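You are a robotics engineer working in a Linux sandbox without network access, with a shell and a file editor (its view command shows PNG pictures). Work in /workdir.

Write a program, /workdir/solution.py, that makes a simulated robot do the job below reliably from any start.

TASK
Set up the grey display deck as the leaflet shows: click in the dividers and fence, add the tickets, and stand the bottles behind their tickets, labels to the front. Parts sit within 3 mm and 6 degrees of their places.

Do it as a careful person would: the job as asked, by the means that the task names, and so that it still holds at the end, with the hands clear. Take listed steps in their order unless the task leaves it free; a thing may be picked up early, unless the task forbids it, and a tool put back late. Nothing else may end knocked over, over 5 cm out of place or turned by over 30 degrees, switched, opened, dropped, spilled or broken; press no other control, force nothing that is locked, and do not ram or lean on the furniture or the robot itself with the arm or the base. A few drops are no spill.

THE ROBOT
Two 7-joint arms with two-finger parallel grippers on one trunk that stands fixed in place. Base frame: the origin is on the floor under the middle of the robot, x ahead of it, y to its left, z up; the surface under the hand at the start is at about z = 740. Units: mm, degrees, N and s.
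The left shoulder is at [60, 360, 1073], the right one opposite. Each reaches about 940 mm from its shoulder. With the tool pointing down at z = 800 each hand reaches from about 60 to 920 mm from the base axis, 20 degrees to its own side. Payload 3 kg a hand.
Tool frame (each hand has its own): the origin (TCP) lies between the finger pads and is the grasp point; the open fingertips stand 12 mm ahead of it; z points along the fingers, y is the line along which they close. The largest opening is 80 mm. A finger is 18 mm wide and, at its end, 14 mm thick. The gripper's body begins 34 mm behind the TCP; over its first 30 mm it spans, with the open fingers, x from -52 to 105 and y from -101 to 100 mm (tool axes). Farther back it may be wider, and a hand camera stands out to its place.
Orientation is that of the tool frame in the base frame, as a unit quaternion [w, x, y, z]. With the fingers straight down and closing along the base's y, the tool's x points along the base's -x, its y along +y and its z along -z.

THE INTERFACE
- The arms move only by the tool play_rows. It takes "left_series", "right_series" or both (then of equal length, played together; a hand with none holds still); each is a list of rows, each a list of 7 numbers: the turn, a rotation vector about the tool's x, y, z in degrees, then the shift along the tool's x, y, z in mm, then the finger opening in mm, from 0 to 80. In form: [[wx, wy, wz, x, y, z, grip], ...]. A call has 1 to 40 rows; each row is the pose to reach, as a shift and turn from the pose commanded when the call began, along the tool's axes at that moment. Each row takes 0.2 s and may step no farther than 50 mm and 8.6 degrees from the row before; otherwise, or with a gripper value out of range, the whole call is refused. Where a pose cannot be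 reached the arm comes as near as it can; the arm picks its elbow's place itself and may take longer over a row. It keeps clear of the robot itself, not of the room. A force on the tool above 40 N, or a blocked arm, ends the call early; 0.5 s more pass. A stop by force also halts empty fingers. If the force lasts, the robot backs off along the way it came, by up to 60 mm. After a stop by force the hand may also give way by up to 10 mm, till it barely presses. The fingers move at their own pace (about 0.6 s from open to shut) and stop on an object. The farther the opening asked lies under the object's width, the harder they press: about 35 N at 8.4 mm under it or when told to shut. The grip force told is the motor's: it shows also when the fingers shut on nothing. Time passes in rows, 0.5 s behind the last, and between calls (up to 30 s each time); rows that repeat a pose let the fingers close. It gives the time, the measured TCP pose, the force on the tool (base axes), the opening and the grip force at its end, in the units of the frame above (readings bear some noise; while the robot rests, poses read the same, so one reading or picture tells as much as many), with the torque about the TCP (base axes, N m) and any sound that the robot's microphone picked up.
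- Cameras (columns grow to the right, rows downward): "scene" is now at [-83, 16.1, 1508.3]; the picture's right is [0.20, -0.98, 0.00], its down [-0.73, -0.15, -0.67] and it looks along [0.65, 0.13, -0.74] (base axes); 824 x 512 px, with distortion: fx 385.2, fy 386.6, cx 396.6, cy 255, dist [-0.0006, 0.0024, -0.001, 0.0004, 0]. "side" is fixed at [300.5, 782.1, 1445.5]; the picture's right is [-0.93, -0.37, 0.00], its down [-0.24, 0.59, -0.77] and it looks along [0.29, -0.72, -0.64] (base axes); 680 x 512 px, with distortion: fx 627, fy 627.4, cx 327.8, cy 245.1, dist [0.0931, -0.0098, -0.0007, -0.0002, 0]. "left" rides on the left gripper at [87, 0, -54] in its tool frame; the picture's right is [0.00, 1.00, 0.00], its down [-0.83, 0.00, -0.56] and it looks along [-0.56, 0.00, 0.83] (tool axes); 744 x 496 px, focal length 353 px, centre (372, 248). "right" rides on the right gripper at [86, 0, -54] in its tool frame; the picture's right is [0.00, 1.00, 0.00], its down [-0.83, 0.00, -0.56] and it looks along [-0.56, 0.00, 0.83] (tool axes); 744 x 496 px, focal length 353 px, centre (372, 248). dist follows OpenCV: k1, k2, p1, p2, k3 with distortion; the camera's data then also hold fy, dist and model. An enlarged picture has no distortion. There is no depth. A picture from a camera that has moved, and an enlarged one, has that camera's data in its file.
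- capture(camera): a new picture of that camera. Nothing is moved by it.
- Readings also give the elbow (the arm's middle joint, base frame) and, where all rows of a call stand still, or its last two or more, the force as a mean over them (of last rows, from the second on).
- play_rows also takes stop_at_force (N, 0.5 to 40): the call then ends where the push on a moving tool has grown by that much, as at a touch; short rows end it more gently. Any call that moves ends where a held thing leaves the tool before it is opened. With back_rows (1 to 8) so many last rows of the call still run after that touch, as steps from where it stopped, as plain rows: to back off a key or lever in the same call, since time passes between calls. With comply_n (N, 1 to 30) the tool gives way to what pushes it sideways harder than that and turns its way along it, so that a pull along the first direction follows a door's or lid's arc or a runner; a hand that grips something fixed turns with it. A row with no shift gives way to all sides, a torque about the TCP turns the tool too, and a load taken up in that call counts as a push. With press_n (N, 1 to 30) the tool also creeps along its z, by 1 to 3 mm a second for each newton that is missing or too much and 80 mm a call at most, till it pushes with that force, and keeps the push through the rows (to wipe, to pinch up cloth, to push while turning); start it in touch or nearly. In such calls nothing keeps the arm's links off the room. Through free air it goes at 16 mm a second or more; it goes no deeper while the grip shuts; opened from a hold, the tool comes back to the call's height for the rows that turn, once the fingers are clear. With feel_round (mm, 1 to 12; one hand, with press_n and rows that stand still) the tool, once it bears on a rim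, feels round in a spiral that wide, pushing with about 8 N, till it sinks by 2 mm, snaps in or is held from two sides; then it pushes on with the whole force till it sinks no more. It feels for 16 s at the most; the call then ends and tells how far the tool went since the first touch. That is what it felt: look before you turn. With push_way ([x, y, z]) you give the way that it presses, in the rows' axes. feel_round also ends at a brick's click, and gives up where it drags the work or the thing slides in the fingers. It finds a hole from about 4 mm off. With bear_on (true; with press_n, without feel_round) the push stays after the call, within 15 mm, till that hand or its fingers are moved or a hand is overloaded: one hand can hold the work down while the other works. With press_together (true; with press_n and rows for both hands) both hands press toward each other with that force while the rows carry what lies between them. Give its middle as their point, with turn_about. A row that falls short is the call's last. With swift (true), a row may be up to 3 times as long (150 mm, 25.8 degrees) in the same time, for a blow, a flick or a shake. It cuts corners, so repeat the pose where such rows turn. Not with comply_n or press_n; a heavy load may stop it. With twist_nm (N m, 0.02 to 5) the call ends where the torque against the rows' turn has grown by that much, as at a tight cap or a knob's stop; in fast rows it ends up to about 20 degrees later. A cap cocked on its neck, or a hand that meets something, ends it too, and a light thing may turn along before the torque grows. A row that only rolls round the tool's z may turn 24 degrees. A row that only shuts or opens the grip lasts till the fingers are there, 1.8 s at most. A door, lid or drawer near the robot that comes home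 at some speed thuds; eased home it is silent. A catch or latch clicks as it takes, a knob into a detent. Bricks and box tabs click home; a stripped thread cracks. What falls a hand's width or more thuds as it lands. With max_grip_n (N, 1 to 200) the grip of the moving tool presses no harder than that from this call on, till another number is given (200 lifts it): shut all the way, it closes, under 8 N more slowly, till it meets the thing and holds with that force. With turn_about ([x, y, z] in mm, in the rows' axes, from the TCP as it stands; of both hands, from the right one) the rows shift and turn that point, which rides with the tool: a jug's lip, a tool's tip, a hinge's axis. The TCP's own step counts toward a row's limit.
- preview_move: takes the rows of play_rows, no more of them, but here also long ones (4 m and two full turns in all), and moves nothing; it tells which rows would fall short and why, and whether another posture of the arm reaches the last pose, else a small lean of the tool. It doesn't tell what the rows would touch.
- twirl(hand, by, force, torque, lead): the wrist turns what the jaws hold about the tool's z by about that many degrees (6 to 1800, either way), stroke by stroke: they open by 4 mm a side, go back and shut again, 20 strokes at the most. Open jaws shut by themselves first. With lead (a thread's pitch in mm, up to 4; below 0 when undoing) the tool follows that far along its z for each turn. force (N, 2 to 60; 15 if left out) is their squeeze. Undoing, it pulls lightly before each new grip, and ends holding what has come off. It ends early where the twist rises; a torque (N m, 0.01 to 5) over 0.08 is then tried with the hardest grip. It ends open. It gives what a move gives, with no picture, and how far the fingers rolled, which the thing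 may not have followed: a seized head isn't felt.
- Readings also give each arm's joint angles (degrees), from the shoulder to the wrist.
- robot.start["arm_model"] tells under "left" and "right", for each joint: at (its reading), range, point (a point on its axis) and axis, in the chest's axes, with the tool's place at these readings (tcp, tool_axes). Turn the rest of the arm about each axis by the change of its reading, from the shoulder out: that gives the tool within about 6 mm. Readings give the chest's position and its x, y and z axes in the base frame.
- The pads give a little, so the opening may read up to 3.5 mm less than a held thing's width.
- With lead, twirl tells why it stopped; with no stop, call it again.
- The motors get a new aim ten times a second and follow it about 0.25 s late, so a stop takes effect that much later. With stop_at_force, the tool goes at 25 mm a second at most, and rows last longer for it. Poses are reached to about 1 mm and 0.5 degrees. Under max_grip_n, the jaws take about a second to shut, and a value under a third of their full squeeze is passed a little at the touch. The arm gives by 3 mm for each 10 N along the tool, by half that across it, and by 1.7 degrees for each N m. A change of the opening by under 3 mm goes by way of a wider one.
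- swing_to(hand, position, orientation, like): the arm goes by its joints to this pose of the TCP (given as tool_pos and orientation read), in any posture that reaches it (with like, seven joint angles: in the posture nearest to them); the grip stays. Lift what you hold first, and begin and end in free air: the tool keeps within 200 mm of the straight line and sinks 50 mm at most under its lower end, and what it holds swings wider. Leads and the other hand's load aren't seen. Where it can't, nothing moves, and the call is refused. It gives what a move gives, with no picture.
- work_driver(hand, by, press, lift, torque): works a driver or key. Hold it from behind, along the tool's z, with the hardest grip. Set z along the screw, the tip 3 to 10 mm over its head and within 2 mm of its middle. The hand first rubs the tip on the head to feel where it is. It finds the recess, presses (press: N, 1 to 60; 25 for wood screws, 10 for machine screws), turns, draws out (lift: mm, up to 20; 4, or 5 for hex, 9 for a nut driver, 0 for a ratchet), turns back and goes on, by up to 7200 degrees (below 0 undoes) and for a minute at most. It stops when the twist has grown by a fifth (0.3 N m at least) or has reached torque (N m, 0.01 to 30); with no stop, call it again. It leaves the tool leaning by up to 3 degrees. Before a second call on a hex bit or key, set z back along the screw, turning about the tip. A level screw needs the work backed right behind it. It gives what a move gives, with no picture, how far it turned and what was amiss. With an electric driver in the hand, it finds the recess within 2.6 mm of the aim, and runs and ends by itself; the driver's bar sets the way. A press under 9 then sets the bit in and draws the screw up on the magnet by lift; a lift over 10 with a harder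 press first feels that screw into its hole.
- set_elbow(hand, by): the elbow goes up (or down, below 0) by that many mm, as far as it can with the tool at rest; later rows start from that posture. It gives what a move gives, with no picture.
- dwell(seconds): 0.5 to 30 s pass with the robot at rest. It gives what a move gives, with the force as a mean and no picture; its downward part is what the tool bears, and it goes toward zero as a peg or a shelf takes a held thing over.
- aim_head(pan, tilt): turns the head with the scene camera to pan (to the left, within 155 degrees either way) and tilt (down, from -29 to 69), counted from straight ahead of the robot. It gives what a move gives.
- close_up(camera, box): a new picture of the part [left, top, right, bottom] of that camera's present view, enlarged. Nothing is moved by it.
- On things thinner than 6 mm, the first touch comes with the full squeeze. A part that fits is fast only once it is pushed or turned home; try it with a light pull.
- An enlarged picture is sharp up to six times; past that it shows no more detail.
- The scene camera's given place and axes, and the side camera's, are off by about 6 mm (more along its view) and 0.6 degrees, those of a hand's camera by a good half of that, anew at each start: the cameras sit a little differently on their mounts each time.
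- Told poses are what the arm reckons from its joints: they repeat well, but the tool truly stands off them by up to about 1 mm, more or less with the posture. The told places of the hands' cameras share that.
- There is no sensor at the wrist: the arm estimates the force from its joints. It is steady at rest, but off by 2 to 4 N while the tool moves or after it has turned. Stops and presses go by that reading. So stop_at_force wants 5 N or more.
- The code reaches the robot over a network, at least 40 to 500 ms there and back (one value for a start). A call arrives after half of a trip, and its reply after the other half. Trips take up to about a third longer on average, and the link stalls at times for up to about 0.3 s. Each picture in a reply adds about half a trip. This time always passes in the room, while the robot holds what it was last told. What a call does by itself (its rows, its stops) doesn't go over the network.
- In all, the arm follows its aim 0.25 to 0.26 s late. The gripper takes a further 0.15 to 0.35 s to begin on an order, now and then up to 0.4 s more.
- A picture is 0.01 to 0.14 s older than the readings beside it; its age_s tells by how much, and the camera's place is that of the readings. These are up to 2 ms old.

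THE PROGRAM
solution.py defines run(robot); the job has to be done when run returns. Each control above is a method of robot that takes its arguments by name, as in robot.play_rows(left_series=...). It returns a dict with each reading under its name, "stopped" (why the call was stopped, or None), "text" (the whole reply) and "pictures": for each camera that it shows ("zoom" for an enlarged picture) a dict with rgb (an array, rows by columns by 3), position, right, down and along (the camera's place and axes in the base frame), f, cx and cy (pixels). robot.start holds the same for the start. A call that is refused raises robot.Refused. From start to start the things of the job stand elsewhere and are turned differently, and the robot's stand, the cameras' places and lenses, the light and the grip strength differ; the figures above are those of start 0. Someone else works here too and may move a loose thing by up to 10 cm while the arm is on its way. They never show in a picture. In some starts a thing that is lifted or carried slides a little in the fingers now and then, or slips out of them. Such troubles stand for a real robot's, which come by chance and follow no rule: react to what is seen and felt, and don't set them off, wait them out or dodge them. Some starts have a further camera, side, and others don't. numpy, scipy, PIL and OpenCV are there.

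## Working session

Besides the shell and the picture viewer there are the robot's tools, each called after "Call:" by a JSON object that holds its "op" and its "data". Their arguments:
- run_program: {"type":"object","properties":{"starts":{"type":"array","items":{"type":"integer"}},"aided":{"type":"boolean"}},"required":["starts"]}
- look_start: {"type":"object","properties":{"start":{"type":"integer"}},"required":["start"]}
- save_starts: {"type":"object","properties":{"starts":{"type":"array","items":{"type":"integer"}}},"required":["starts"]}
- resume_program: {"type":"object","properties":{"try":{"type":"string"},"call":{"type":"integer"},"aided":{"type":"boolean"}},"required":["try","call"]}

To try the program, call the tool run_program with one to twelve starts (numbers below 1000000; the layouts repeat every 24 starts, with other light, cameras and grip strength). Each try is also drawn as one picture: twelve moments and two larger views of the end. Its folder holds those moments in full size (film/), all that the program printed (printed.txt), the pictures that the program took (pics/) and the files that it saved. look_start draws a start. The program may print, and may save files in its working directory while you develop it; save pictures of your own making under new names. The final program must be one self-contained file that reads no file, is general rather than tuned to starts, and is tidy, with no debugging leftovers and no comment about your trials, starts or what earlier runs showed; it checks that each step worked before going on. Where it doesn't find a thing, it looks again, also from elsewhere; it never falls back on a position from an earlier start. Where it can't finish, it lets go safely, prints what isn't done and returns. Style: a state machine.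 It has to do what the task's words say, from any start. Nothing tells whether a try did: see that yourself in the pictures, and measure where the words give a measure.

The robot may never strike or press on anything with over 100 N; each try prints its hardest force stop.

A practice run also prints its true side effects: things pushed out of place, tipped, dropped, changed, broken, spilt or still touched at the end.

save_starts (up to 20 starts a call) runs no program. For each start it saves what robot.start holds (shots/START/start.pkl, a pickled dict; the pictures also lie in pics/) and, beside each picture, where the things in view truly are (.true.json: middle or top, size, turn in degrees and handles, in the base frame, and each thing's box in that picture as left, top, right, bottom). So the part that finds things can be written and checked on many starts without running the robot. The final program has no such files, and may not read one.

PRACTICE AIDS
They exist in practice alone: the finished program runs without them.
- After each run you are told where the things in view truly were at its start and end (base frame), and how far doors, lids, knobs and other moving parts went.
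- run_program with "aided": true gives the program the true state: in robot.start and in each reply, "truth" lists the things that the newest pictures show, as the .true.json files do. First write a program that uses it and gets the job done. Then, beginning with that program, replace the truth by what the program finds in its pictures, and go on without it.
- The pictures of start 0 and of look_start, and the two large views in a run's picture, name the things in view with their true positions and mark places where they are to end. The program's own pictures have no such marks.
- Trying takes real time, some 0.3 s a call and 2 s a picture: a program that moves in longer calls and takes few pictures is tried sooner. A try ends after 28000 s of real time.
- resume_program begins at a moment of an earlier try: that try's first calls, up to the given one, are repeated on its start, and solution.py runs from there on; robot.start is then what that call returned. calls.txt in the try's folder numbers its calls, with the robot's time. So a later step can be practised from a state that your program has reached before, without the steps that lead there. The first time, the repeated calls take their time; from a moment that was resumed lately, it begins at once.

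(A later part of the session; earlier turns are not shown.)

```bash
cd /workdir && cat src/i_plan.py
```

```text
# ----------------------------------------------------------------------------
# Choosing hand, grasp and way
# ----------------------------------------------------------------------------

@dataclass(eq=False)
class Grasp:
    pose: Pose       # of the tool in the part's frame, once the pads have squared the part
    width: float     # of the part between the pads
    slack: float     # the fingers come and go this much wider
    cost: float
    onward: bool     # it can take a standing part into the deck, or stand a lying one up
    skew: float = 0.0        # the hand comes turned by this much about a plate's length
    by_touch: bool = False   # a fingertip has to rest on the part first

    @cached_property
    def entry(self):
        """The tool's pose as the fingers begin to close."""
        tips = self.pose.place(Z * HandShape.TIP * self.by_touch)
        R = turn(X * self.skew) @ self.pose.R
        return Pose(tips - R[:, 2] * HandShape.TIP * self.by_touch, R)

    @property
    def opening(self):
        return self.width + self.slack


def spaced(shape, margin):
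    """Places along a plate, from its middle to so near its ends."""
    end = shape.length / 2 - margin
    return [sign * x for x in [x for x in (0, 15, 30, 58) if x < end - 7] + [end] for sign in ((1, -1) if x else (1,))]


def face_grasps(shape):
    """A standing plate by its faces, at its top edge."""
    offsets = [x for x in spaced(shape, 0) if abs(x) < shape.length / 2 - 15]
    return [Grasp(pointing_down((x, 0, shape.height - depth), yaw, tilt), shape.THICKNESS, 14,
                  abs(x) / 20 + abs(tilt) / 12 + (8 - depth) / 8, True)
            for x, depth, yaw, tilt in itertools.product(offsets, (8, 3), (0, 180), (0, 10, -10, 20, -20))]


def wide_face_grasps(shape, tilts, skews):
    """The same with room for error, for a plate that leans or that the other hand holds."""
    return [Grasp(pointing_down((x, 0, shape.height - depth), yaw, tilt), shape.THICKNESS, 16 + abs(skew) / 3,
                  abs(x) / 40 + abs(tilt) / 20 + abs(skew) / 15 + (7 - depth) / 8, True, skew)
            for x, depth, yaw, tilt, skew in itertools.product(spaced(shape, 8), (7, 1), (0, 180), tilts, skews)]


def tight_grasps(shape):
    """For a standing plate with little room round it: narrow or slanting on its faces."""
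    return [Grasp(pointing_down((x, 0, shape.height - depth), yaw, tilt), shape.THICKNESS, 5 + abs(skew) / 3,
                  2 + abs(x) / 40 + abs(tilt) / 20 + abs(skew) / 10 + (6 - depth) / 6, True, skew)
            for x, depth, yaw, tilt, skew in
            itertools.product(spaced(shape, 2), (6, -2), (0, 180), (0, 20, -20), (0, 15, -15))]


def odd_grasps(shape, pose):
    """A plate in any pose, from above: across its faces, its foot, its height or, if it is short, its ends."""
    up, top, grasps = pose.R[2], shape.height, []
    pinches = [(Y, width, (x, 0, z)) for x in spaced(shape, 4)
               for width, z in ((shape.THICKNESS, top - 2), (shape.FOOT_WIDTH, 2))]
    pinches += [(Z, top, (x, 0, top / 2)) for x in spaced(shape, 9 + shape.length / 9)]
    pinches += [(X, shape.length, (0, 0, z)) for z in (4, top / 2, top - 6) if shape.length < 60]
    for (axis, width, place), end, tilt, (depth, slack) in itertools.product(
            pinches, (1, -1), (0, 18, -18, 36, -36), ((10, 12), (3, 12), (3, 6))):
        if abs(axis @ up) < 0.72:
            ahead = turn(axis * tilt) @ unit(axis * (axis @ up) - up)
            tool = Pose(place - ahead * (HandShape.TIP - depth), np.column_stack([end * np.cross(axis, ahead), end * axis, ahead]))
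            if hand(width + 1).distance(tool.local(shape.skin)).min() > 0:
                cost = 1 + abs(place[0]) / 60 + abs(tilt) / 25 + 3 / depth + 8 / slack
                grasps.append(Grasp(tool, width, slack, cost, ahead[2] < -0.8))
    return grasps


def ridge_grasps(shape, pose):
    """A lying plate by the ridge that its foot makes."""
    side, grasps = np.sign(pose.R[2, 1]), []
    for x, end, skew, slack in itertools.product(spaced(shape, 4), (1, -1), (0, 4, 8), (12, 6, 2)):
        place = (x, side * (shape.THICKNESS / 2 + HandShape.TIP), shape.FOOT_HEIGHT / 2)
        axes = np.column_stack([end * X, side * end * Z, -side * Y])
        grasps.append(Grasp(Pose(place, axes), shape.FOOT_HEIGHT, slack, abs(x) / 80 + abs(skew - 4) / 16 + 6 / slack,
                            False, -side * skew, True))
    return grasps


def cap_grasps():
    """From above; for the deck, the camera must be on the label's side."""
    return [Grasp(pointing_down((0, 0, 137), 180 + yaw, tilt), 2 * BOTTLE.CAP_RADIUS, 14,
                  min(abs(yaw), 60) / 30 + abs(tilt) / 10, abs(yaw) <= 40 and tilt >= 0)
            for yaw in range(-180, 180, 20) for tilt in (0, 8, 16, 24, -12, -24)]


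def side_grasps(pose, places=((68, 10, 0),), pitches=(5, 12, 20)):
    """Across a lying bottle, at places (height, slack, cost); to stand it up, the camera must be on the cap's side."""
    up, grasps = heading(pose.R[2]), []
    for (height, slack, cost), roll, pitch, end in itertools.product(places, (0, 8, -8, 15, -15, 22, -22), pitches, (1, -1)):
        out = turn(Z * (up + roll)) @ turn(-Y * pitch)
        axes = out @ np.column_stack([end * Z, end * Y, -X])
        grasps.append(Grasp(Pose(Z * height + (3 + abs(roll) / 5) * out[:, 0], axes), 2 * float(BOTTLE.radius(height)), slack,
                            cost + abs(roll) / 8 + abs(pitch - 13) / 20, end > 0 and pitch > 0 and 50 < height < 90))
    return grasps


def odd_bottle_grasps(pose):
    """A fallen bottle wherever there is room: round its body or its cap, with more or less slack."""
    places = [(height, slack, abs(height - 65) / 25 + 10 / slack) for height in (15, 40, 65, 85, 135) for slack in (10, 4)]
    lean = pose.lean
    return side_grasps(pose, places, [pitch for pitch in range(-40, 91, 15) if abs(90 - lean - pitch) < 36])


def standing_grasps(shape):
    return cap_grasps() if shape is BOTTLE else face_grasps(shape)


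def lying_grasps(shape, pose):
    return side_grasps(pose) if shape is BOTTLE else ridge_grasps(shape, pose)


def lying(shape, up):
    """The way for a shape to lie on a level so that this direction in it points most nearly up."""
    if shape is BOTTLE:
        return shape.rests[1] @ Pose(R=turn(-Z * heading(up)))
    return shape.rests[1 if up[1] > 0 else 2]


def hands_apart(first, second):
    """How far two hands stay from each other in these grasps of one part."""
    between_tools = first.pose.inverse() @ second.pose
    return hand(first.opening).distance(between_tools.place(hand(second.opening).skin)).min()


@dataclass(eq=False)
class Move:
    """One hand takes a thing and brings it to the target, where it sets it down or the relay's hand takes over."""
    cost: float
    thing: Thing
    arm: Arm
    grasp: Grasp
    target: Pose = None
    relay: "Move" = None
    nudges: int = 0
    failures: int = 0


def cheapest(moves):
    return min((move for move in moves if move), key=lambda move: move.cost, default=None)


def onward(moves):
    return [move for move in moves if move.grasp.onward]


class Planner:
    """Finds the next move that brings one thing nearer to its goal."""
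    DETOUR = 4.0     # the cost of setting a thing down on the way

    def __init__(self, world, arms, thing, goal):
        self.world, self.arms, self.thing, self.goal = world, arms, thing, goal
        self.obstacles = world.obstacles(without=thing)
        grasps = [grasp for grasp in standing_grasps(thing.shape) if grasp.onward]
        self.lasts = self.holds(goal, grasps)
        self.blocked = not self.lasts or self.obstacles_at_goal()
        self.lasts = self.lasts or [Move(0, thing, arm, grasps[0]) for arm in arms]

    def obstacles_at_goal(self):
        others = [(thing.shape, thing.pose) for thing in self.world.loose if thing is not self.thing]
        return any(overlap(self.thing.shape, self.goal.shifted(Z * rise), others) for rise in (0, 10, 30))

    def tightness(self, arm, grasp, tool, posture):
        """The cost of how near the hand comes to other things at a grasp and on its way in."""
        shape = hand(grasp.opening)
        room = min(self.obstacles.room(shape, tool @ Pose(-Z * back)) for back in (0, 12, 30))
        room = min(room, self.obstacles.room(hand(grasp.width, body=False), tool))
        if room < (1.0 if grasp.by_touch else min(grasp.slack / 4, 2.5)) or self.obstacles.room_for_arm(arm.chain, posture) < 8:
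            return np.inf
        body = tool.place(shape.skin[shape.skin[:, 2] < -34 + 1e-6])
        unknown = (body[:, 2] < self.world.table + 45) & (self.world.map.bare_around(body) == 0)
        return 4 * np.exp(-room / 4) + 1.5 * unknown.any()

    def holds(self, pose, grasps):
        """The moves that can take the thing at this pose, cheapest first."""
        moves = []
        for arm in self.arms if grasps else ():
            tools = [pose @ grasp.entry for grasp in grasps]
            postures, strains = arm.chain.inverse(tools)
            strains = (strains + arm.chain.inverse([tool.shifted(Z * 70) for tool in tools], postures)[1]) / 2
            moves += [Move(grasp.cost + strain + self.tightness(arm, grasp, tool, posture), self.thing, arm, grasp)
                      for grasp, tool, posture, strain in zip(grasps, tools, postures, strains) if strain < np.inf]
        return sorted((move for move in moves if move.cost < np.inf), key=lambda move: move.cost)

    def takes(self, grasps):
        """The moves that can take the thing where it is, but for those that have failed there."""
        pose, costs = self.thing.pose, np.zeros(len(grasps))
        for centre, tool, width in self.world.failed_grasps:
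            if np.linalg.norm(middle(self.thing.shape, pose) - centre) < 12:
                costs += [(grasp.width == width) * ((pose.lean > 1) + 2 * (steps_between(pose @ grasp.pose, tool, 25, 25) < 1))
                          for grasp in grasps]
        return self.holds(pose, [grasp for grasp, cost in zip(grasps, costs) if cost < 2])

    def best_few(self, moves, count):
        return [move for arm in self.arms for move in [m for m in moves if m.arm is arm][:count]]

    @cached_property
    def spots(self):
        """A few free places on the table, each with its cost."""
        shape = self.thing.shape
        reach = np.ptp(shape.bounds, axis=0)[:2].max() / 2
        reach = 50 if shape is BOTTLE and self.thing.pose.lean > 45 else min(reach, 60)
        grid = self.world.deck.place(lattice(np.arange(-260, 200, 15), np.arange(-400, 400, 15), [-DECK.HEIGHT]))
        bare = self.world.map.bare_around(grid)
        free = cKDTree(self.obstacles.points[:, :2]).query(grid[:, :2])[0]
        way = sum(np.linalg.norm(grid - end.p, axis=1) for end in (self.thing.pose, self.goal))
        costs = way / 400 + 2 * np.exp((reach - np.minimum(bare, free)) / 50)
        costs[(bare < reach + 20) | (free < reach + 25) | (DECK.distance(self.world.deck.local(grid)) < 20)] = np.inf
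        spots = []
        while len(spots) < 5 and costs.min() < np.inf:
            spots.append((costs.min(), grid[costs.argmin()]))
            costs[np.linalg.norm(grid - spots[-1][1], axis=1) < 70] = np.inf
        return spots

    def via(self, firsts, seconds=None, rest=Pose()):
        """The best of the first moves, to a spot on the table from which a second one can go on."""
        shape = self.thing.shape
        if not firsts:
            return None
        stages = [(cost, Pose.level(*spot, yaw) @ rest) for cost, spot in self.spots for yaw in range(0, 360, 24)]
        stages = [(cost, stage) for cost, stage in stages if self.obstacles.distance(shape, stage) > 15
                  and self.world.map.bare_around(stage.place(shape.skin)).min() > 10]
        firsts, seconds = self.best_few(firsts, 3), self.best_few(seconds or self.lasts, 3)
        if not stages:
            return None
        reach = {move: move.arm.chain.inverse([stage @ move.grasp.pose for _, stage in stages])
                 for move in firsts + seconds}

        @cache
        def tightness(move, i):
            return self.tightness(move.arm, move.grasp, stages[i][1] @ move.grasp.pose, reach[move][0][i])
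        options = [(cost + a.cost + b.cost + reach[a][1][i] + reach[b][1][i] + (a.arm is not b.arm), a, b, i)
                   for a in firsts for b in seconds for i, (cost, _) in enumerate(stages)]
        best = Move(np.inf, self.thing, None, None)
        for cost, a, b, i in sorted(options, key=lambda option: option[0]):
            if cost >= best.cost:
                break
            cost += tightness(a, i) + tightness(b, i)
            if cost < best.cost:
                best = Move(cost, self.thing, a.arm, a.grasp, stages[i][1])
        return best if best.arm else None

    def via_lying(self, firsts):
        """Lay the thing down where it is easy to take; if the hand may not lean so far, it keels over the rest."""
        shape, options = self.thing.shape, []
        for first in self.best_few(firsts, 2):
            tool = first.grasp.pose
            flat = lying(shape, -tool.R[:, 2])
            ahead = flat.R @ tool.R[:, 2]
            rest = Pose(R=turn(unit(np.cross(ahead, -Z)) * max(angle_between(ahead, -Z) - 28, 0)) @ flat.R)
            rest = rest.shifted(-middle(shape, rest))
            fingers = (rest @ tool).place(hand(first.grasp.opening).skin) - 3 * Z * (not first.grasp.by_touch)
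            rest = rest.shifted(-Z * np.vstack([rest.place(shape.skin), fingers])[:, 2].min())
            easiest = min((grasp for grasp in lying_grasps(shape, flat) if grasp.onward or shape is not BOTTLE),
                          key=lambda grasp: grasp.cost)
            flat = flat.shifted(-middle(shape, flat) * (1, 1, 0))
            again = replace(easiest, pose=rest.inverse() @ flat @ easiest.entry, skew=0)
            options.append(self.via([first], [Move(self.DETOUR, self.thing, arm, again) for arm in self.arms], rest))
        return cheapest(options)

    def meeting(self, first, second):
        """Where in the air one hand can best pass the plate to the other: the cost and the plate's pose."""
        shape, side = self.thing.shape, -np.sign(first.grasp.pose.R[1, 2])
        turns = [turn(Z * yaw) @ turn(X * side * roll) for yaw in range(0, 360, 30) for roll in (35, 50)]
        turns = [R for R in turns if R[1] @ (side * Y - Z) * first.arm.sign > 0.5]
        poses = [Pose((x, y, self.world.table + height) - middle(shape, Pose(R=R)), R) for R in turns
                 for x, y, height in lattice((440, 540), (-90, 0, 90), (140, 190))]
        tools = [[pose @ move.grasp.pose for pose in poses] for move in (first, second)]
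        reach = [move.arm.chain.inverse(these) for move, these in zip((first, second), tools)]
        costs = reach[0][1] + reach[1][1] + [(pose.p[2] - self.world.table) / 60 for pose in poses]
        for i in np.argsort(costs)[:np.isfinite(costs).sum()]:
            arms = [move.arm.chain.balls(postures[i]) for move, (postures, _) in zip((first, second), reach)]
            rooms = [min(self.obstacles.room(hand(move.grasp.opening), these[i]),
                         self.obstacles.room_for_arm(move.arm.chain, postures[i]))
                     for move, these, (postures, _) in zip((first, second), tools, reach)]
            if min(rooms) > 24 and np.linalg.norm(arms[0][:, None] - arms[1], axis=2).min() > 190:
                return costs[i], poses[i]
        return np.inf, None

    def by_relay(self, firsts):
        """The hand that lifts a lying plate cannot stand it up: the other one takes it over and does."""
        takes, pairs = wide_face_grasps(self.thing.shape, (0, -18, -35, 30), (0,)), []
        for first in self.best_few(firsts, 24):
            for take in takes:
                apart = hands_apart(first.grasp, take) if take.pose.p[2] < self.thing.shape.height - 4 else 0
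                if apart > 8:
                    pairs.append((first.cost + take.cost + 4 * np.exp(-apart / 10), first, take))
        options, kinds = [], set()
        for cost, first, take in sorted(pairs, key=lambda pair: pair[0]):
            kind = (first.arm, first.grasp.pose.R[0, 0] > 0, take.pose.R[0, 0] > 0)
            if kind not in kinds and len(options) < 3:
                kinds.add(kind)
                second = Move(0, self.thing, first.arm.other, take)
                extra, pose = self.meeting(first, second)
                second = pose and self.via([second])
                if second:
                    options.append(Move(cost + extra + second.cost, self.thing, first.arm, first.grasp, pose, second))
        return cheapest(options)

    def freedom(self, pose, rise=3.0):
        """How far the thing, a little raised, stays from the other bodies."""
        points = pose.place(self.thing.shape.skin) + Z * rise
        return min(shape.distance(at.local(points)).min() for shape, at in self.world.bodies(without=self.thing))

    def shifts(self):
        """Free level shifts of the thing, best first: short ones to where it rests with room for the fingers."""
        shape, pose = self.thing.shape, self.thing.pose
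        if pose.lean < 5:
            rested, grasps = pose, standing_grasps(shape)
        else:
            long, rest = 2 if shape is BOTTLE else 0, lying(shape, pose.R[2])
            rested = Pose.level(0, 0, 0, heading(pose.R[:, long]) - heading(rest.R[:, long])) @ rest
            level = max(pose.place(shape.skin)[:, 2].min(), self.world.table)
            rested = rested.shifted([*(pose.p - rested.p)[:2], level])
            grasps = lying_grasps(shape, rested)
        grasps = [grasp for grasp in grasps if grasp.cost < 1.3][::3]
        inside, options = self.world.deck.place((150, 0, 0)), []
        for angle in self.world.deck.yaw + np.arange(0, 360, 30):
            for shift in np.outer(np.arange(8, 81, 8), turn(Z * angle) @ X):
                if self.freedom(pose.shifted(shift)) < min(self.freedom(pose), 2) - 1.2:
                    break
                there = rested.shifted(shift)
                room = max(self.obstacles.room(hand(grasp.opening), there @ grasp.entry) for grasp in grasps)
                outward = np.linalg.norm(there.p - inside) - np.linalg.norm(rested.p - inside)
                gain = 6 + 1.5 * min(room, 6) if room > 1.5 and self.freedom(there) > 1 else outward / 8
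                options.append((np.linalg.norm(shift) / 15 - gain - min(self.freedom(there), 20) / 8, shift))
        return sorted(options, key=lambda option: option[0])

    def shove(self):
        """For a thing that cannot be grasped: drag it under the shut fingertips."""
        shape, pose = self.thing.shape, self.thing.pose
        if shape is BOTTLE:
            spots = [z * Z + BOTTLE.RADIUS * unit(pose.R[2] * (1, 1, 0)) for z in (25, 55, 85)]
        else:
            spots = [(x, np.sign(pose.R[2, 1]) * shape.THICKNESS / 2, 24) for x in spaced(shape, 12)]
        spots, skin = pose.place(spots), pose.place(shape.skin)
        for spot in spots:
            spot[2] = skin[np.linalg.norm((skin - spot)[:, :2], axis=1) < 12, 2].max(initial=spot[2])
        grasps = [Grasp(pose.inverse() @ pointing_down(spot + Z * (HandShape.TIP + 3), yaw), 0, 0,
                        np.linalg.norm((spot - middle(shape, pose))[:2]) / 30, False, by_touch=True)
                  for spot in spots for yaw in self.world.deck.yaw + np.arange(0, 360, 45)]
        moves, best = self.takes(grasps)[:24], None
        for (cost, shift), move in itertools.product(self.shifts()[:30], moves):
            if best is None or cost + move.cost < best.cost:
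                tools = [(pose @ move.grasp.pose).shifted(share * shift) for share in (0.25, 0.5, 0.75, 1)]
                if min(self.obstacles.room(hand(0), tool) for tool in tools) > 2:
                    best = Move(cost + move.cost, self.thing, move.arm, move.grasp, pose.shifted(shift))
        return best

    def for_fallen_bottle(self):
        pose = self.thing.pose
        firsts = self.takes(side_grasps(pose))
        move = self.via(onward(firsts)) or self.via_lying(firsts)
        if move:
            return move
        firsts = self.takes(odd_bottle_grasps(pose))
        upright = [move for move in firsts if move.grasp.onward or move.grasp.pose.lean > 135]
        return self.via(upright) or self.via_lying(firsts)

    def for_fallen_plate(self):
        shape, pose = self.thing.shape, self.thing.pose
        skews = [-np.sign(pose.R[2, 1]) * skew for skew in (0, 14, 28, 42) if skew < pose.lean + 7 < 82]
        odd = self.takes(odd_grasps(shape, pose))
        move = self.via(self.takes(wide_face_grasps(shape, (0, 15, -15), skews))) or self.via(onward(odd))
        if move:
            return move
        flat = self.takes(ridge_grasps(shape, pose)) if abs(pose.R[2, 1]) > 0.86 else []
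        flat = sorted(flat + [move for move in odd if abs(move.grasp.pose.R[1, 2]) > 0.93], key=lambda move: move.cost)
        return self.by_relay(flat) or self.via_lying(flat) or self.via_lying(odd)

    def for_standing(self, straight):
        shape, pose = self.thing.shape, self.thing.pose
        ends = {(move.arm, move.grasp): move.cost - move.grasp.cost for move in self.lasts if straight and not self.blocked}
        direct = cheapest(Move(m.cost + ends[m.arm, m.grasp], self.thing, m.arm, m.grasp, self.goal)
                          for m in self.takes(list(dict.fromkeys(grasp for _, grasp in ends))) if (m.arm, m.grasp) in ends)
        if direct and direct.cost < self.DETOUR + 3:
            return direct
        staged = self.via(self.takes(standing_grasps(shape)))
        if not (direct or staged):
            grasps = odd_bottle_grasps(pose) if shape is BOTTLE else tight_grasps(shape) + odd_grasps(shape, pose)
            return self.via([move for move in self.takes(grasps) if move.grasp.pose.lean > 135])
        return direct if direct and (not staged or direct.cost < staged.cost + self.DETOUR - 2) else staged

    def next_move(self, straight=True):
        """The move to make now, straight to the goal only if that is allowed; None if there is no way."""
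        shape, pose = self.thing.shape, self.thing.pose
        if shape is BOTTLE and pose.lean > 45:
            return self.for_fallen_bottle()
        if shape is not BOTTLE and pose.lean > 1:
            return self.for_fallen_plate()
        return self.for_standing(straight)
```

```bash
cd /workdir && cat src/dd_world.py src/e_arm.py
```

```text
# ----------------------------------------------------------------------------
# The parts, and what is known about the table
# ----------------------------------------------------------------------------

class Trouble(Exception):
    """A step did not work out."""


@dataclass(eq=False)
class Kind:
    name: str
    shape: object
    paints: list     # pairs of a material and points inside the shape that it covers


def plate_kind(name, shape, material):
    a = shape.length / 2 - 6
    return Kind(name, shape, [(material, lattice(np.linspace(-a, a, 9), [0], (4, shape.height - 2)))])


def bottle_kind(name, body, label, cap):
    def rings(radius, *heights):
        return np.array([radius * way + Z * z for z in heights for way in (X, Y, -X, -Y)])
    return Kind(name, BOTTLE, [(body, rings(18, 10, 96)), (label, rings(12, 50)), (cap, rings(8, 135))])


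DIVIDER_KIND = plate_kind("divider", DIVIDER, "white")
FENCE_KIND = plate_kind("fence", FENCE, "blue")
TICKET_KINDS = {product: plate_kind(f"{product} ticket", TICKET, material) for product, material in
                (("pine", "khaki"), ("whitener", "green"), ("rose", "pink"))}
BOTTLE_KINDS = {"pine": bottle_kind("pine bottle", "brown", "cream", "white"),
                "whitener": bottle_kind("whitener bottle", "white", "green", "yellow"),
                "rose": bottle_kind("rose bottle", "red", "white", "black")}


@dataclass(eq=False)
class Thing:
    kind: Kind
    pose: Pose

    @property
    def shape(self):
        return self.kind.shape


class World:
    def __init__(self, table):
        self.table, self.deck, self.leaflet, self.map = table, None, None, None
        self.loose, self.placed = [], []
        self.failed_grasps = []     # each as the part's middle, the tool's pose and the width between the pads

    def bodies(self, without=None):
        """Each known obstacle as (shape, pose)."""
        fixed = [(shape, pose) for shape, pose in ((DECK, self.deck), (LEAFLET, self.leaflet)) if pose]
        return fixed + [(t.shape, t.pose) for t in self.loose + self.placed if t is not without]

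    def on_deck(self, pose):
        return DECK.distance(self.deck.local(pose.p)) < 1

    def off_deck(self, thing):
        """How far a thing is from the deck, as seen from above."""
        return DECK.distance(self.deck.local(thing.pose.place(thing.shape.skin)) * (1, 1, 0)).min()

    def obstacles(self, without=None, more=()):
        return Obstacles(self.table, self.deck, [*self.bodies(without), *more])

    def at_rest(self, shape, pose):
        """The pose made exact if the shape nearly stands or lies on the table, the deck's floor or in a slot."""
        centre = middle(shape, pose)
        if shape is BOTTLE and pose.lean > 45:
            pose = pose @ Pose(R=turn(Z * heading(pose.R[2])))
        for rest, level in itertools.product(shape.rests, self.deck.p[2] - (DECK.HEIGHT, 0, PlateShape.FOOT_HEIGHT)):
            up, height = pose.R @ rest.R[2], level + middle(shape, rest)[2]
            if angle_between(up, Z) < 6 and abs(height - centre[2]) < 3.5:
                R = turn(unit(np.cross(up, Z)) * angle_between(up, Z)) @ pose.R
                return Pose((*centre[:2], height) - middle(shape, Pose(R=R)), R)
        return pose


class Obstacles:
    def __init__(self, table, deck, bodies):
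        self.table, self.deck = table, deck
        self.points = np.vstack([np.zeros((0, 3))] + [pose.place(shape.skin) for shape, pose in bodies])

    def distance(self, shape, pose):
        """From a shape to the nearest obstacle, up to 40 mm."""
        low, high = shape.bounds
        local = pose.local(self.points)
        return shape.distance(local[((local > low - 40) & (local < high + 40)).all(1)]).min(initial=40.0)

    def height(self, shape, pose):
        """Of a shape over the table or the deck."""
        points = pose.place(shape.skin)
        heights = points[:, 2] - self.table
        low = points[heights < DECK.HEIGHT + 40]
        return DECK.distance(self.deck.local(low)).min(initial=heights.min()) if self.deck else heights.min()

    def room(self, shape, pose):
        return min(self.distance(shape, pose), self.height(shape, pose))

    def room_for_arm(self, chain, q):
        balls = chain.balls(q)
        nearest = np.linalg.norm(self.points[:, None] - balls, axis=2).min(initial=500)
        return min(nearest, balls[:, 2].min() - self.table) - 68


# ----------------------------------------------------------------------------
# Cameras and arms
# ----------------------------------------------------------------------------

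DOWN = np.diag([-1.0, 1.0, -1.0])     # fingers straight down, camera on the robot's side


def pointing_down(position, yaw=0.0, tilt=0.0):
    """A tool pose; a positive tilt swings the fingers away from the camera's side."""
    return Pose(position, turn(Z * yaw) @ turn(-Y * tilt) @ DOWN)


def between(a, b, share):
    return Pose(a.p + share * (b.p - a.p), a.R @ turn(share * turn_vector(a.R.T @ b.R)))


def steps_between(a, b, step_mm, step_deg):
    return max(np.linalg.norm(b.p - a.p) / step_mm, np.linalg.norm(turn_vector(a.R.T @ b.R)) / step_deg, 1e-6)


def paced(path, step_mm, step_deg):
    """Poses along a path of waypoints, starting and ending gently, no farther apart than the steps."""
    marks = np.cumsum([0] + [steps_between(a, b, step_mm, step_deg) for a, b in zip(path, path[1:])])
    count, speeds = 0, np.zeros(0)
    while speeds.sum() < marks[-1]:
        count += 1
        speeds = np.minimum(0.34 * np.minimum(np.arange(count, 0, -1), np.arange(1, count + 1)), 1)
    poses = []
    for s in np.cumsum(speeds) * marks[-1] / speeds.sum():
        i = min(np.searchsorted(marks, s), len(path) - 1)
        poses.append(between(path[i - 1], path[i], (s - marks[i - 1]) / (marks[i] - marks[i - 1])))
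    return poses


class Link:
    """The robot, with its newest readings."""

    def __init__(self, robot):
        self.robot, self.readings, self.clicked = robot, dict(robot.start), False

    def __call__(self, control, **arguments):
        reply = getattr(self.robot, control)(**arguments)
        self.readings.update(reply)
        self.clicked |= any(line.startswith("heard") and ("snap" in line or "click" in line)
                            for line in reply["text"].splitlines())
        return reply


class Camera:
    def __init__(self, link, name, picture):
        self.link, self.name, self.mount = link, name, Mount()
        self.lens = View(picture, self.mount)

    def look(self, points=None, eye=None, blockers=()):
        """A new picture, enlarged to just show these points if any are given."""
        if points is None:
            self.lens = View(self.link("capture", camera=self.name)["pictures"][self.name], self.mount, blockers)
            return self.lens
        size = self.lens.size
        uv = np.clip(self.lens.project(points, eye), 0, size)
        half = np.clip((np.ptp(uv, axis=0) / size).max(), 1 / 5.5, 0.98) * size / 2
        centre = np.clip((uv.min(0) + uv.max(0)) / 2, half, size - half)
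        box = [int(round(v)) for v in (*(centre - half), *(centre + half))]
        return View(self.link("close_up", camera=self.name, box=box)["pictures"]["zoom"], self.mount, blockers)


class Arm:
    def __init__(self, link, world, side):
        self.link, self.world, self.side = link, world, side
        self.sign = 1 if side == "left" else -1
        start = link.readings
        chest = Pose(start["chest position"], np.transpose(start["chest axes"]))
        self.chain = Chain(start["arm_model"][side], chest)
        self.camera = Camera(link, side, start["pictures"][side])
        self.bracket = self.pose.inverse() @ self.camera.lens.told     # the camera's told place on the tool
        self.opening, self.other = 80.0, None
        self.idle_push = 0.0                  # what the force read along the fingers just before the last touch
        self.held, self.hold = None, None     # the thing in the fingers, and its pose in the tool frame

    def reading(self, name):
        return np.array(self.link.readings[f"{self.side}_{name}"], float)

    @property
    def pose(self):
        w, *xyz = self.reading("orientation")
        return Pose(self.reading("tool_pos"), Rotation.from_quat([*xyz, w]).as_matrix())

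    @property
    def joints(self):
        return self.reading("joint angles")

    @property
    def gap(self):
        return float(self.reading("finger_gap"))

    def look(self, points=None):
        eye = self.pose @ self.bracket @ self.camera.mount.error
        return self.camera.look(points, eye, [(hand(self.gap, body=False), self.pose)])

    def play(self, steps, **options):
        """Play poses given relative to the tool as it stands."""
        rows = [[*map(float, turn_vector(s.R)), *map(float, s.p), self.opening] for s in steps]
        return self.link("play_rows", **{f"{self.side}_series": rows}, **options)

    def move(self, *legs, step_mm=45.0, step_deg=8.0, **options):
        """Go along legs, each a pose or a list of waypoints; gives the reply of the last call."""
        poses = [self.pose]
        for leg in legs:
            poses += paced([poses[-1], *(leg if isinstance(leg, list) else [leg])], step_mm, step_deg)
        for i in range(0, len(poses) - 1, 40):
            rows = poses[i + 1:i + 41]
            reply = self.play([poses[i].inverse() @ pose for pose in rows], **options)
            if reply["stopped"] or not self.at(rows[-1], 12, 4):
                break
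        return reply

    def creep(self, goal, force, step_mm=4.5):
        """Go slowly to the goal, or till the tool meets this force; tells whether it met it."""
        start = self.pose
        count = int(np.ceil(steps_between(start, goal, step_mm, 2.0)))
        rows = [start.inverse() @ between(start, goal, (i + 1) / count) for i in range(count)]
        return bool(self.play(rows, stop_at_force=force)["stopped"])

    def press(self, force, rows, way=-Z, **options):
        """Push with this force for so many rows, straight down unless told another way."""
        return self.play([Pose()] * rows, press_n=force, push_way=(way @ self.pose.R).tolist(), **options)

    def touch(self, limit):
        """Feel forward along the fingers, for so many mm at most; tells whether they met something."""
        self.idle_push = -self.reading("force") @ self.pose.R[:, 2]
        return self.creep(self.pose @ Pose(Z * limit), 6, 0.8)

    def grip(self, opening, **options):
        self.opening = float(opening)
        return self.play([Pose()], **options)

    def swing(self, pose, like):
        x, y, z, w = Rotation.from_matrix(pose.R).as_quat().tolist()
        return self.link("swing_to", hand=self.side, position=pose.p.tolist(), orientation=[w, x, y, z],
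                         like=like.tolist())

    def at(self, pose, mm=3.0, degrees=2.0):
        return steps_between(self.pose, pose, mm, degrees) < 1

    def obstacles(self):
        return self.world.obstacles(without=self.held, more=[(hand(self.other.gap), self.other.pose)])

    def room(self, obstacles, pose, posture):
        """How far hand, load and forearm stay from everything in this pose."""
        bodies = [(hand(max(self.gap, self.opening)), pose)]
        bodies += [(self.held.shape, pose @ self.hold)] if self.held else []
        return min([obstacles.room(*body) for body in bodies] + [obstacles.room_for_arm(self.chain, posture)])

    def ladder(self, obstacles, pose, posture, levels):
        """Clear poses and postures over a pose, one for each level, drawn in where reach runs out."""
        pulls, inward = np.arange(0, 240, 12), self.chain.inward(pose.p)
        least = min(self.room(obstacles, pose, posture) - 1.5, 10)
        rungs = [(pose, posture)] * int((levels <= pose.p[2]).sum())
        poses = [Pose((*pose.p[:2], level), pose.R).shifted(pull * inward)
                 for level in levels[len(rungs):] for pull in pulls]
        if poses:
            postures, strains = self.chain.inverse(poses, posture)
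            costs = strains.reshape(-1, len(pulls)) + pulls / 12
            for row, cost in enumerate(costs):
                i = row * len(pulls) + cost.argmin()
                if not np.isfinite(cost.min()) or self.room(obstacles, poses[i], postures[i]) < least:
                    break
                rungs.append((poses[i], postures[i]))
        return rungs

    def route(self, goal, posture):
        """Legs that lead up, across by the joints and down to the goal, as low as clears everything,
        and the postures at both ends of the way across."""
        start, obstacles = self.pose, self.obstacles()
        levels = min(start.p[2], goal.p[2]) + np.arange(0, 480, 20)
        up, down = self.ladder(obstacles, start, self.joints, levels), self.ladder(obstacles, goal, posture, levels)
        for i in range(len(levels)):
            rise, fall = up[:i + 1], down[:i + 1]
            (a, qa), (b, qb) = rise[-1], fall[-1]
            shares = np.linspace(0, 1, 3 + int(max(np.abs(qb - qa).max() / 5, np.linalg.norm(b.p - a.p) / 20)))
            postures = qa + shares[:, None] * (qb - qa)
            way = [Pose(p, R) for p, R in zip(*self.chain.forward(postures)[:2])]
            way = [between(pose @ way[0].inverse() @ a, pose @ way[-1].inverse() @ b, s)
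                   for pose, s in zip(way, shares)]
            if all(self.room(obstacles, pose, q) > 20 for pose, q in zip(way, postures)):
                return [pose for pose, _ in rise], way, [pose for pose, _ in fall[::-1]], (qa, qb)
        raise Trouble(f"there is no clear way for the {self.side} hand")

    def go(self, *legs):
        """Move along legs through free air; tells whether the hand got to their end."""
        if not all(self.at(pose, 0.1, 0.1) for leg in legs for pose in leg):
            self.check(self.move(*legs, step_mm=38.0 if self.held else 48.0))
        return self.at(legs[-1][-1], 12, 4)

    def check(self, reply):
        if reply["stopped"]:
            raise Trouble(f"the {self.side} arm was stopped: {reply['stopped']}")

    def travel(self, goal):
        """Go to the goal through free air: by rows, or by the joints where the elbow or wrist has to come round."""
        (posture,), (strain,) = self.chain.inverse([goal])
        if not np.isfinite(strain):
            raise Trouble(f"the {self.side} hand cannot reach there")
        for attempt in range(3):
            rise, way, fall, (first, last) = self.route(goal, posture)
            by_joints = attempt or np.abs(last - first)[[2, 4]].max() > 25
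            if not by_joints:
                self.go(rise, way, fall)
            elif self.go(rise):
                try:
                    self.check(self.swing(way[-1], last))
                    self.go(fall)
                except self.link.robot.Refused:
                    self.go(way, fall)
            if self.at(goal, 12, 4):
                if not self.at(goal, 2.0, 0.7):
                    self.go([goal])
                return
            note("SHORT", self.side, goal.six(), self.pose.six(), posture, self.joints)
        raise Trouble(f"the {self.side} hand did not get there")

    def withdraw(self, opening):
        """Open the fingers, and draw them back."""
        self.held = None
        self.grip(max(self.gap, opening))
        self.move(self.pose @ Pose(-Z * 45), step_mm=25)

    @property
    def parking(self):
        """Out to its own side, where it hides nothing from the head."""
        return pointing_down((370, 540 * self.sign, self.world.table + 370), -20 * self.sign)

    @property
    def parked(self):
        return self.at(self.parking, 10, 5)

    def park(self):
        if not self.parked:
            self.travel(self.parking)

    def easiest(self, options, room=22):
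        """Of (cost, pose) options, the reachable and clear one that costs and strains least."""
        postures, strains = self.chain.inverse([pose for _, pose in options])
        obstacles, costs = self.obstacles(), strains + [cost for cost, _ in options]
        for i in np.argsort(costs)[:np.isfinite(costs).sum()]:
            if self.room(obstacles, options[i][1], postures[i]) > room:
                return options[i][1]
        return None

    def look_from(self, target, distance, yaws, points=None):
        """Go where the camera has the target before it and take a picture; None if there is no such place."""
        pose = self.vantage(target, distance, yaws)
        if pose is not None:
            self.travel(pose)
            return self.look(points)

    def vantage(self, target, distance, yaws, above_axis=13.0):
        """An easy pose from which the camera has the target a little above the middle of its picture."""
        sight, options = self.bracket.R @ turn(X * above_axis) @ Z, []
        for (rank, yaw), tilt, pull in itertools.product(enumerate(yaws), (0, 10, -10, 20, -20, 30), (0, 40, 80)):
            R = pointing_down(target, yaw, tilt).R
            place = target + pull * self.chain.inward(target) - R @ (distance * sight + self.bracket.p)
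            options.append((0.3 * rank + abs(tilt) / 15 + pull / 30, Pose(place, R)))
        return self.easiest(options)
```

```bash
cd /workdir && cat tmp/dev.py tmp/exp_drop.py tmp/sum.sh tmp/lg tmp/ed.py
```

```text
# ---- development harness (not part of the final program) ----
import os, pickle, time, traceback
KINDS = {k.name: k for k in [DIVIDER_KIND, FENCE_KIND, *TICKET_KINDS.values(), *BOTTLE_KINDS.values()]}


class OutOfTime(Exception):
    pass


class Logged:
    def __init__(self, robot, count=0):
        self.began = time.time()
        self.robot, self.start, self.Refused, self.count = robot, robot.start, robot.Refused, count
        self.file, self.t, self.pics = open("trace.txt", "w"), robot.start["time_s"], 0
        self.truth, self.truths = [], {}
        self.cpu = time.process_time()

    def __getattr__(self, name):
        def call(**kw):
            cpu = time.process_time() - self.cpu
            if time.time() - self.began > 1700:
                raise OutOfTime()
            self.count += 1
            try:
                r = getattr(self.robot, name)(**kw)
            except self.Refused as e:
                self.file.write(f"{self.count} {name} REFUSED {e}\n")
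                self.cpu = time.process_time()
                raise
            side = "left" if "left_series" in kw else "right" if "right_series" in kw else kw.get("hand")
            self.t = r.get("time_s", self.t)
            if r.get("truth") and r.get("pictures"):
                self.truth = [t for t in getattr(self, "truth", []) if self.t - t["t"] < 1.5] + [dict(t, t=self.t) for t in r["truth"]]
                self.truths = getattr(self, "truths", {})
                self.truths[self.count] = r["truth"]
                pickle.dump(self.truths, open("truths.pkl", "wb"))
            line = f"{self.count} {self.t:.0f}s cpu{cpu:.1f} {name}"
            if side and f"{side}_tool_pos" in r:
                w, *xyz = r[f"{side}_orientation"]
                R = Rotation.from_quat([*xyz, w]).as_matrix()
                rows = kw.get(side + "_series", [])
                line += f" {side[0]} n{len(rows)} p{np.round(r[side + '_tool_pos'], 1)} z{np.round(R[:, 2] * 100).astype(int)} q{np.round(r[side + '_joint angles']).astype(int)} f{np.round(r[side + '_force']).astype(int)} gap {r[side + '_finger_gap']}"
                line += " " + " ".join(f"{k}={v}" for k, v in kw.items() if k in ("stop_at_force", "press_n", "feel_round"))
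                extra = [l for l in r["text"].split("\n") if not l.startswith(("left", "right", "time_s", "chest", "head pan", "stops so far")) and l.strip()]
                line += " | " + " ".join(extra)[:400]
            else:
                line += f" {kw.get('camera', '')}"
            self.file.write(line + "\n")
            self.file.flush()
            self.cpu = time.process_time()
            return r
        return call


def dump(job):
    w = job.world
    things = w.loose + w.placed
    state = dict(table=w.table, deck=w.deck.six(), leaflet=w.leaflet.six(), n_loose=len(w.loose),
                 things=[(t.kind.name, t.pose.p, t.pose.R, 1) for t in things], map=dict(w.map.__dict__),
                 mounts=[c.mount.error.six() for c in [job.head] + [a.camera for a in job.arms]],
                 head=(job.head.lens.told.p, job.head.lens.told.R),
                 opening=[a.opening for a in job.arms], missing=[k.name for k in job.missing],
                 lanes=[s.kind.name.split()[0] for s in job.steps[3:6]], step=job.steps.index(job.step) if job.step else None,
                 steps=[(s.done, s.failures, things.index(s.thing) if s.thing in things else None) for s in job.steps],
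                 readings={k: v for k, v in job.link.readings.items() if k != "pictures"})
    os.makedirs("states", exist_ok=True)
    pickle.dump(state, open(f"states/{job.link.robot.count}.pkl", "wb"))


def restore(job, state):
    w = job.world
    w.table, w.deck, w.leaflet = state["table"], Pose.of(state["deck"]), Pose.of(state["leaflet"])
    things = [Thing(KINDS[n], Pose(p, R)) for n, p, R, s in state["things"]]
    w.loose, w.placed = things[:state["n_loose"]], things[state["n_loose"]:]
    w.map = TableMap.__new__(TableMap)
    w.map.__dict__.update(state["map"])
    for c, e in zip([job.head] + [a.camera for a in job.arms], state["mounts"]):
        c.mount.error = Pose.of(e)
    for a, o in zip(job.arms, state["opening"]):
        a.opening = o
    job.missing = [KINDS[n] for n in state["missing"]]
    job.steps = leaflet_steps(state["lanes"])
    for s, (done, failures, i) in zip(job.steps, state["steps"]):
        s.done, s.failures, s.thing = done, failures, None if i is None else things[i]
    job.step = None if state["step"] is None else job.steps[state["step"]]


def note(*a):
    robot = NOW[0]
    text = " ".join(str(x) for x in a)
    robot.file.write(f"    # {text}\n")
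    LOG.write(f"{robot.count} {robot.t:.0f}s {text}\n")
    LOG.flush()


def TRUE(thing, pose):
    """truth minus estimate: centre (base axes), yaw; true tilt and estimated lean"""
    words = thing.kind.name.split()
    same = [t for t in getattr(NOW[0], "truth", []) if all(w in t["name"] for w in words) and "centre" in t]
    if not same:
        return ""
    c = middle(thing.shape, pose)
    t = min(same[::-1], key=lambda t: np.linalg.norm(t["centre"] - c))
    yaw = wrap(t["yaw"] - pose.yaw - (90 if thing.shape in (BOTTLE, DIVIDER) else 0), 180 if thing.shape is FENCE else 360)
    return f"TRUE d{np.array(t['centre']) - c} yaw {yaw:.0f} tilt {t['tilt']}/{pose.lean:.1f}"


NOW, LOG = [None], None


def run(robot):
    global LOG
    np.set_printoptions(suppress=True, precision=1, linewidth=150)
    LOG = open("log.txt", "w")
    resumed = robot.start["time_s"] > 1
    path = open("/workdir/tmp/resume.txt").read().strip() if resumed else None
    NOW[0] = Logged(robot, int(os.path.basename(path)[:-4]) if resumed else 0)
    job = Job(NOW[0])
    choose = job.choose
    job.PATIENCE = int(open('/workdir/tmp/patience.txt').read())

    def choose_and_dump():
        dump(job)
        return choose()
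    choose_and_dump.__name__ = "choose"
    job.choose = choose_and_dump
    t0 = time.time()
    try:
        if resumed:
            restore(job, pickle.load(open(path, "rb")))
            job.run(job.choose)
        else:
            job.run(job.find_deck)
    except OutOfTime:
        print("OUT OF REAL TIME")
    finally:
        note("END real %.0f s cpu %.0f s" % (time.time() - t0, time.process_time()))


def save_case(job, views, centre, path):
    w = job.world
    pickle.dump(dict(views=[dict(rgb=v.rgb, pose=v.pose.six(), f=v.f, centre=v.centre,
                                 blockers=[(s.boxes[-1][1][1] * -2, p.six()) for s, p in v.blockers]) for v in views],
                     table=w.table, deck=w.deck.six(), leaflet=w.leaflet.six(), centre=centre,
                     things=[(t.kind.name, t.pose.six(), t in w.placed) for t in w.loose + w.placed],
                     missing=[k.name for k in job.missing], truth=list(NOW[0].truth) if NOW[0] else []), open(path, "wb"))


plain_look_round = Job.look_round


def look_round_and_save(self, centre, *a, **k):
    views = plain_look_round(self, centre, *a, **k)
    os.makedirs("cases", exist_ok=True)
    save_case(self, views, centre, f"cases/{NOW[0].count}.pkl")
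    return views


Job.look_round = look_round_and_save


# practice only: let parts fall, to exercise the recovery. tmp/drops.txt: chance for plates, for bottles, last stage
CHANCES = [float(x) for x in open("/workdir/tmp/drops.txt").read().split()]
DROP = dict(rows=None, random=None, count=0)
plain_take, plain_play, plain_choose = Job.take, Arm.play, Job.choose


def take(self):
    DROP["random"] = DROP["random"] or np.random.default_rng(int(abs(self.world.deck.p.sum() * 1000)))
    step, rng = self.step, DROP["random"]
    DROP["rows"] = None
    if step and step.failures < 1 and self.move.thing.pose.lean < 1 + 90 * (self.move.thing.shape is BOTTLE):
        if rng.random() < CHANCES[self.move.thing.shape is BOTTLE] * (0.35 if self.move.thing.pose.lean > 45 else 1):
            DROP["rows"], DROP["step"] = int(rng.integers(4, 36 if self.move.thing.shape is DIVIDER else 26)), step
    return plain_take(self)


def play(self, steps, **options):
    if self.held and DROP["rows"] is not None and not options and self.opening == 0:
        if DROP["rows"] < len(steps):
            i, DROP["rows"] = DROP["rows"], None
            DROP["step"].failures += 1
            rows = [[*map(float, turn_vector(s.R)), *map(float, s.p), 0.0 if k < i - 2 else self.gap + 9] for k, s in enumerate(steps[:i + 2])]
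            self.link("play_rows", **{f"{self.side}_series": rows + [rows[-1]] * 3})
            note("DROP", self.held.kind.name, self.world.deck.local((self.pose @ self.hold).p))
            return dict(plain_play(self, [Pose()]), stopped="the held thing left the tool")
        DROP["rows"] -= len(steps)
    return plain_play(self, steps, **options)


def choose(self):
    left = [s for s in self.steps if not s.done]
    return self.finish if left and left[0].stage > CHANCES[2] else plain_choose(self)


Job.take, Arm.play, Job.choose = take, play, choose
#!/bin/bash
# sum.sh RUNPREFIX : troubles per run
for r in $(ls -d /workdir/runs/$1_* | sort -V); do echo "=== $(basename $r): moves $(grep -c '==' $r/log.txt) $(tail -1 $r/log.txt | cut -d' ' -f2-)"; awk '/==/{last=$0; sub(/ cost.*/,"",last); sub(/.*== /,"",last)} /DROP/{print "   " $0; drop=1} /dragged/{print "   " $0} /^[0-9]+ [0-9]+s [a-z_]+: /{if(!(drop&&/left the tool/))print "   " substr($0,1,130) "  <" last ">"; drop=0}' $r/log.txt; grep -h "leant\|Traceback" $r/trace.txt $r/printed.txt | cut -c1-200; done
#!/bin/bash
awk -v a=$2 -v b=$3 '$1>=a && $1<=b' /workdir/runs/$1/log.txt | grep -v "still\|  deck" | cut -c1-${4:-165}
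import os
os.chdir('/workdir')
def sub(path,old,new,count=1):
    s=open(path).read(); assert old in s,(path,old); open(path,'w').write(s.replace(old,new,count))
def cut(path,start,end,new):
    s=open(path).read(); i=s.index(start); j=s.index(end,i); open(path,'w').write(s[:i]+new+s[j:])
```

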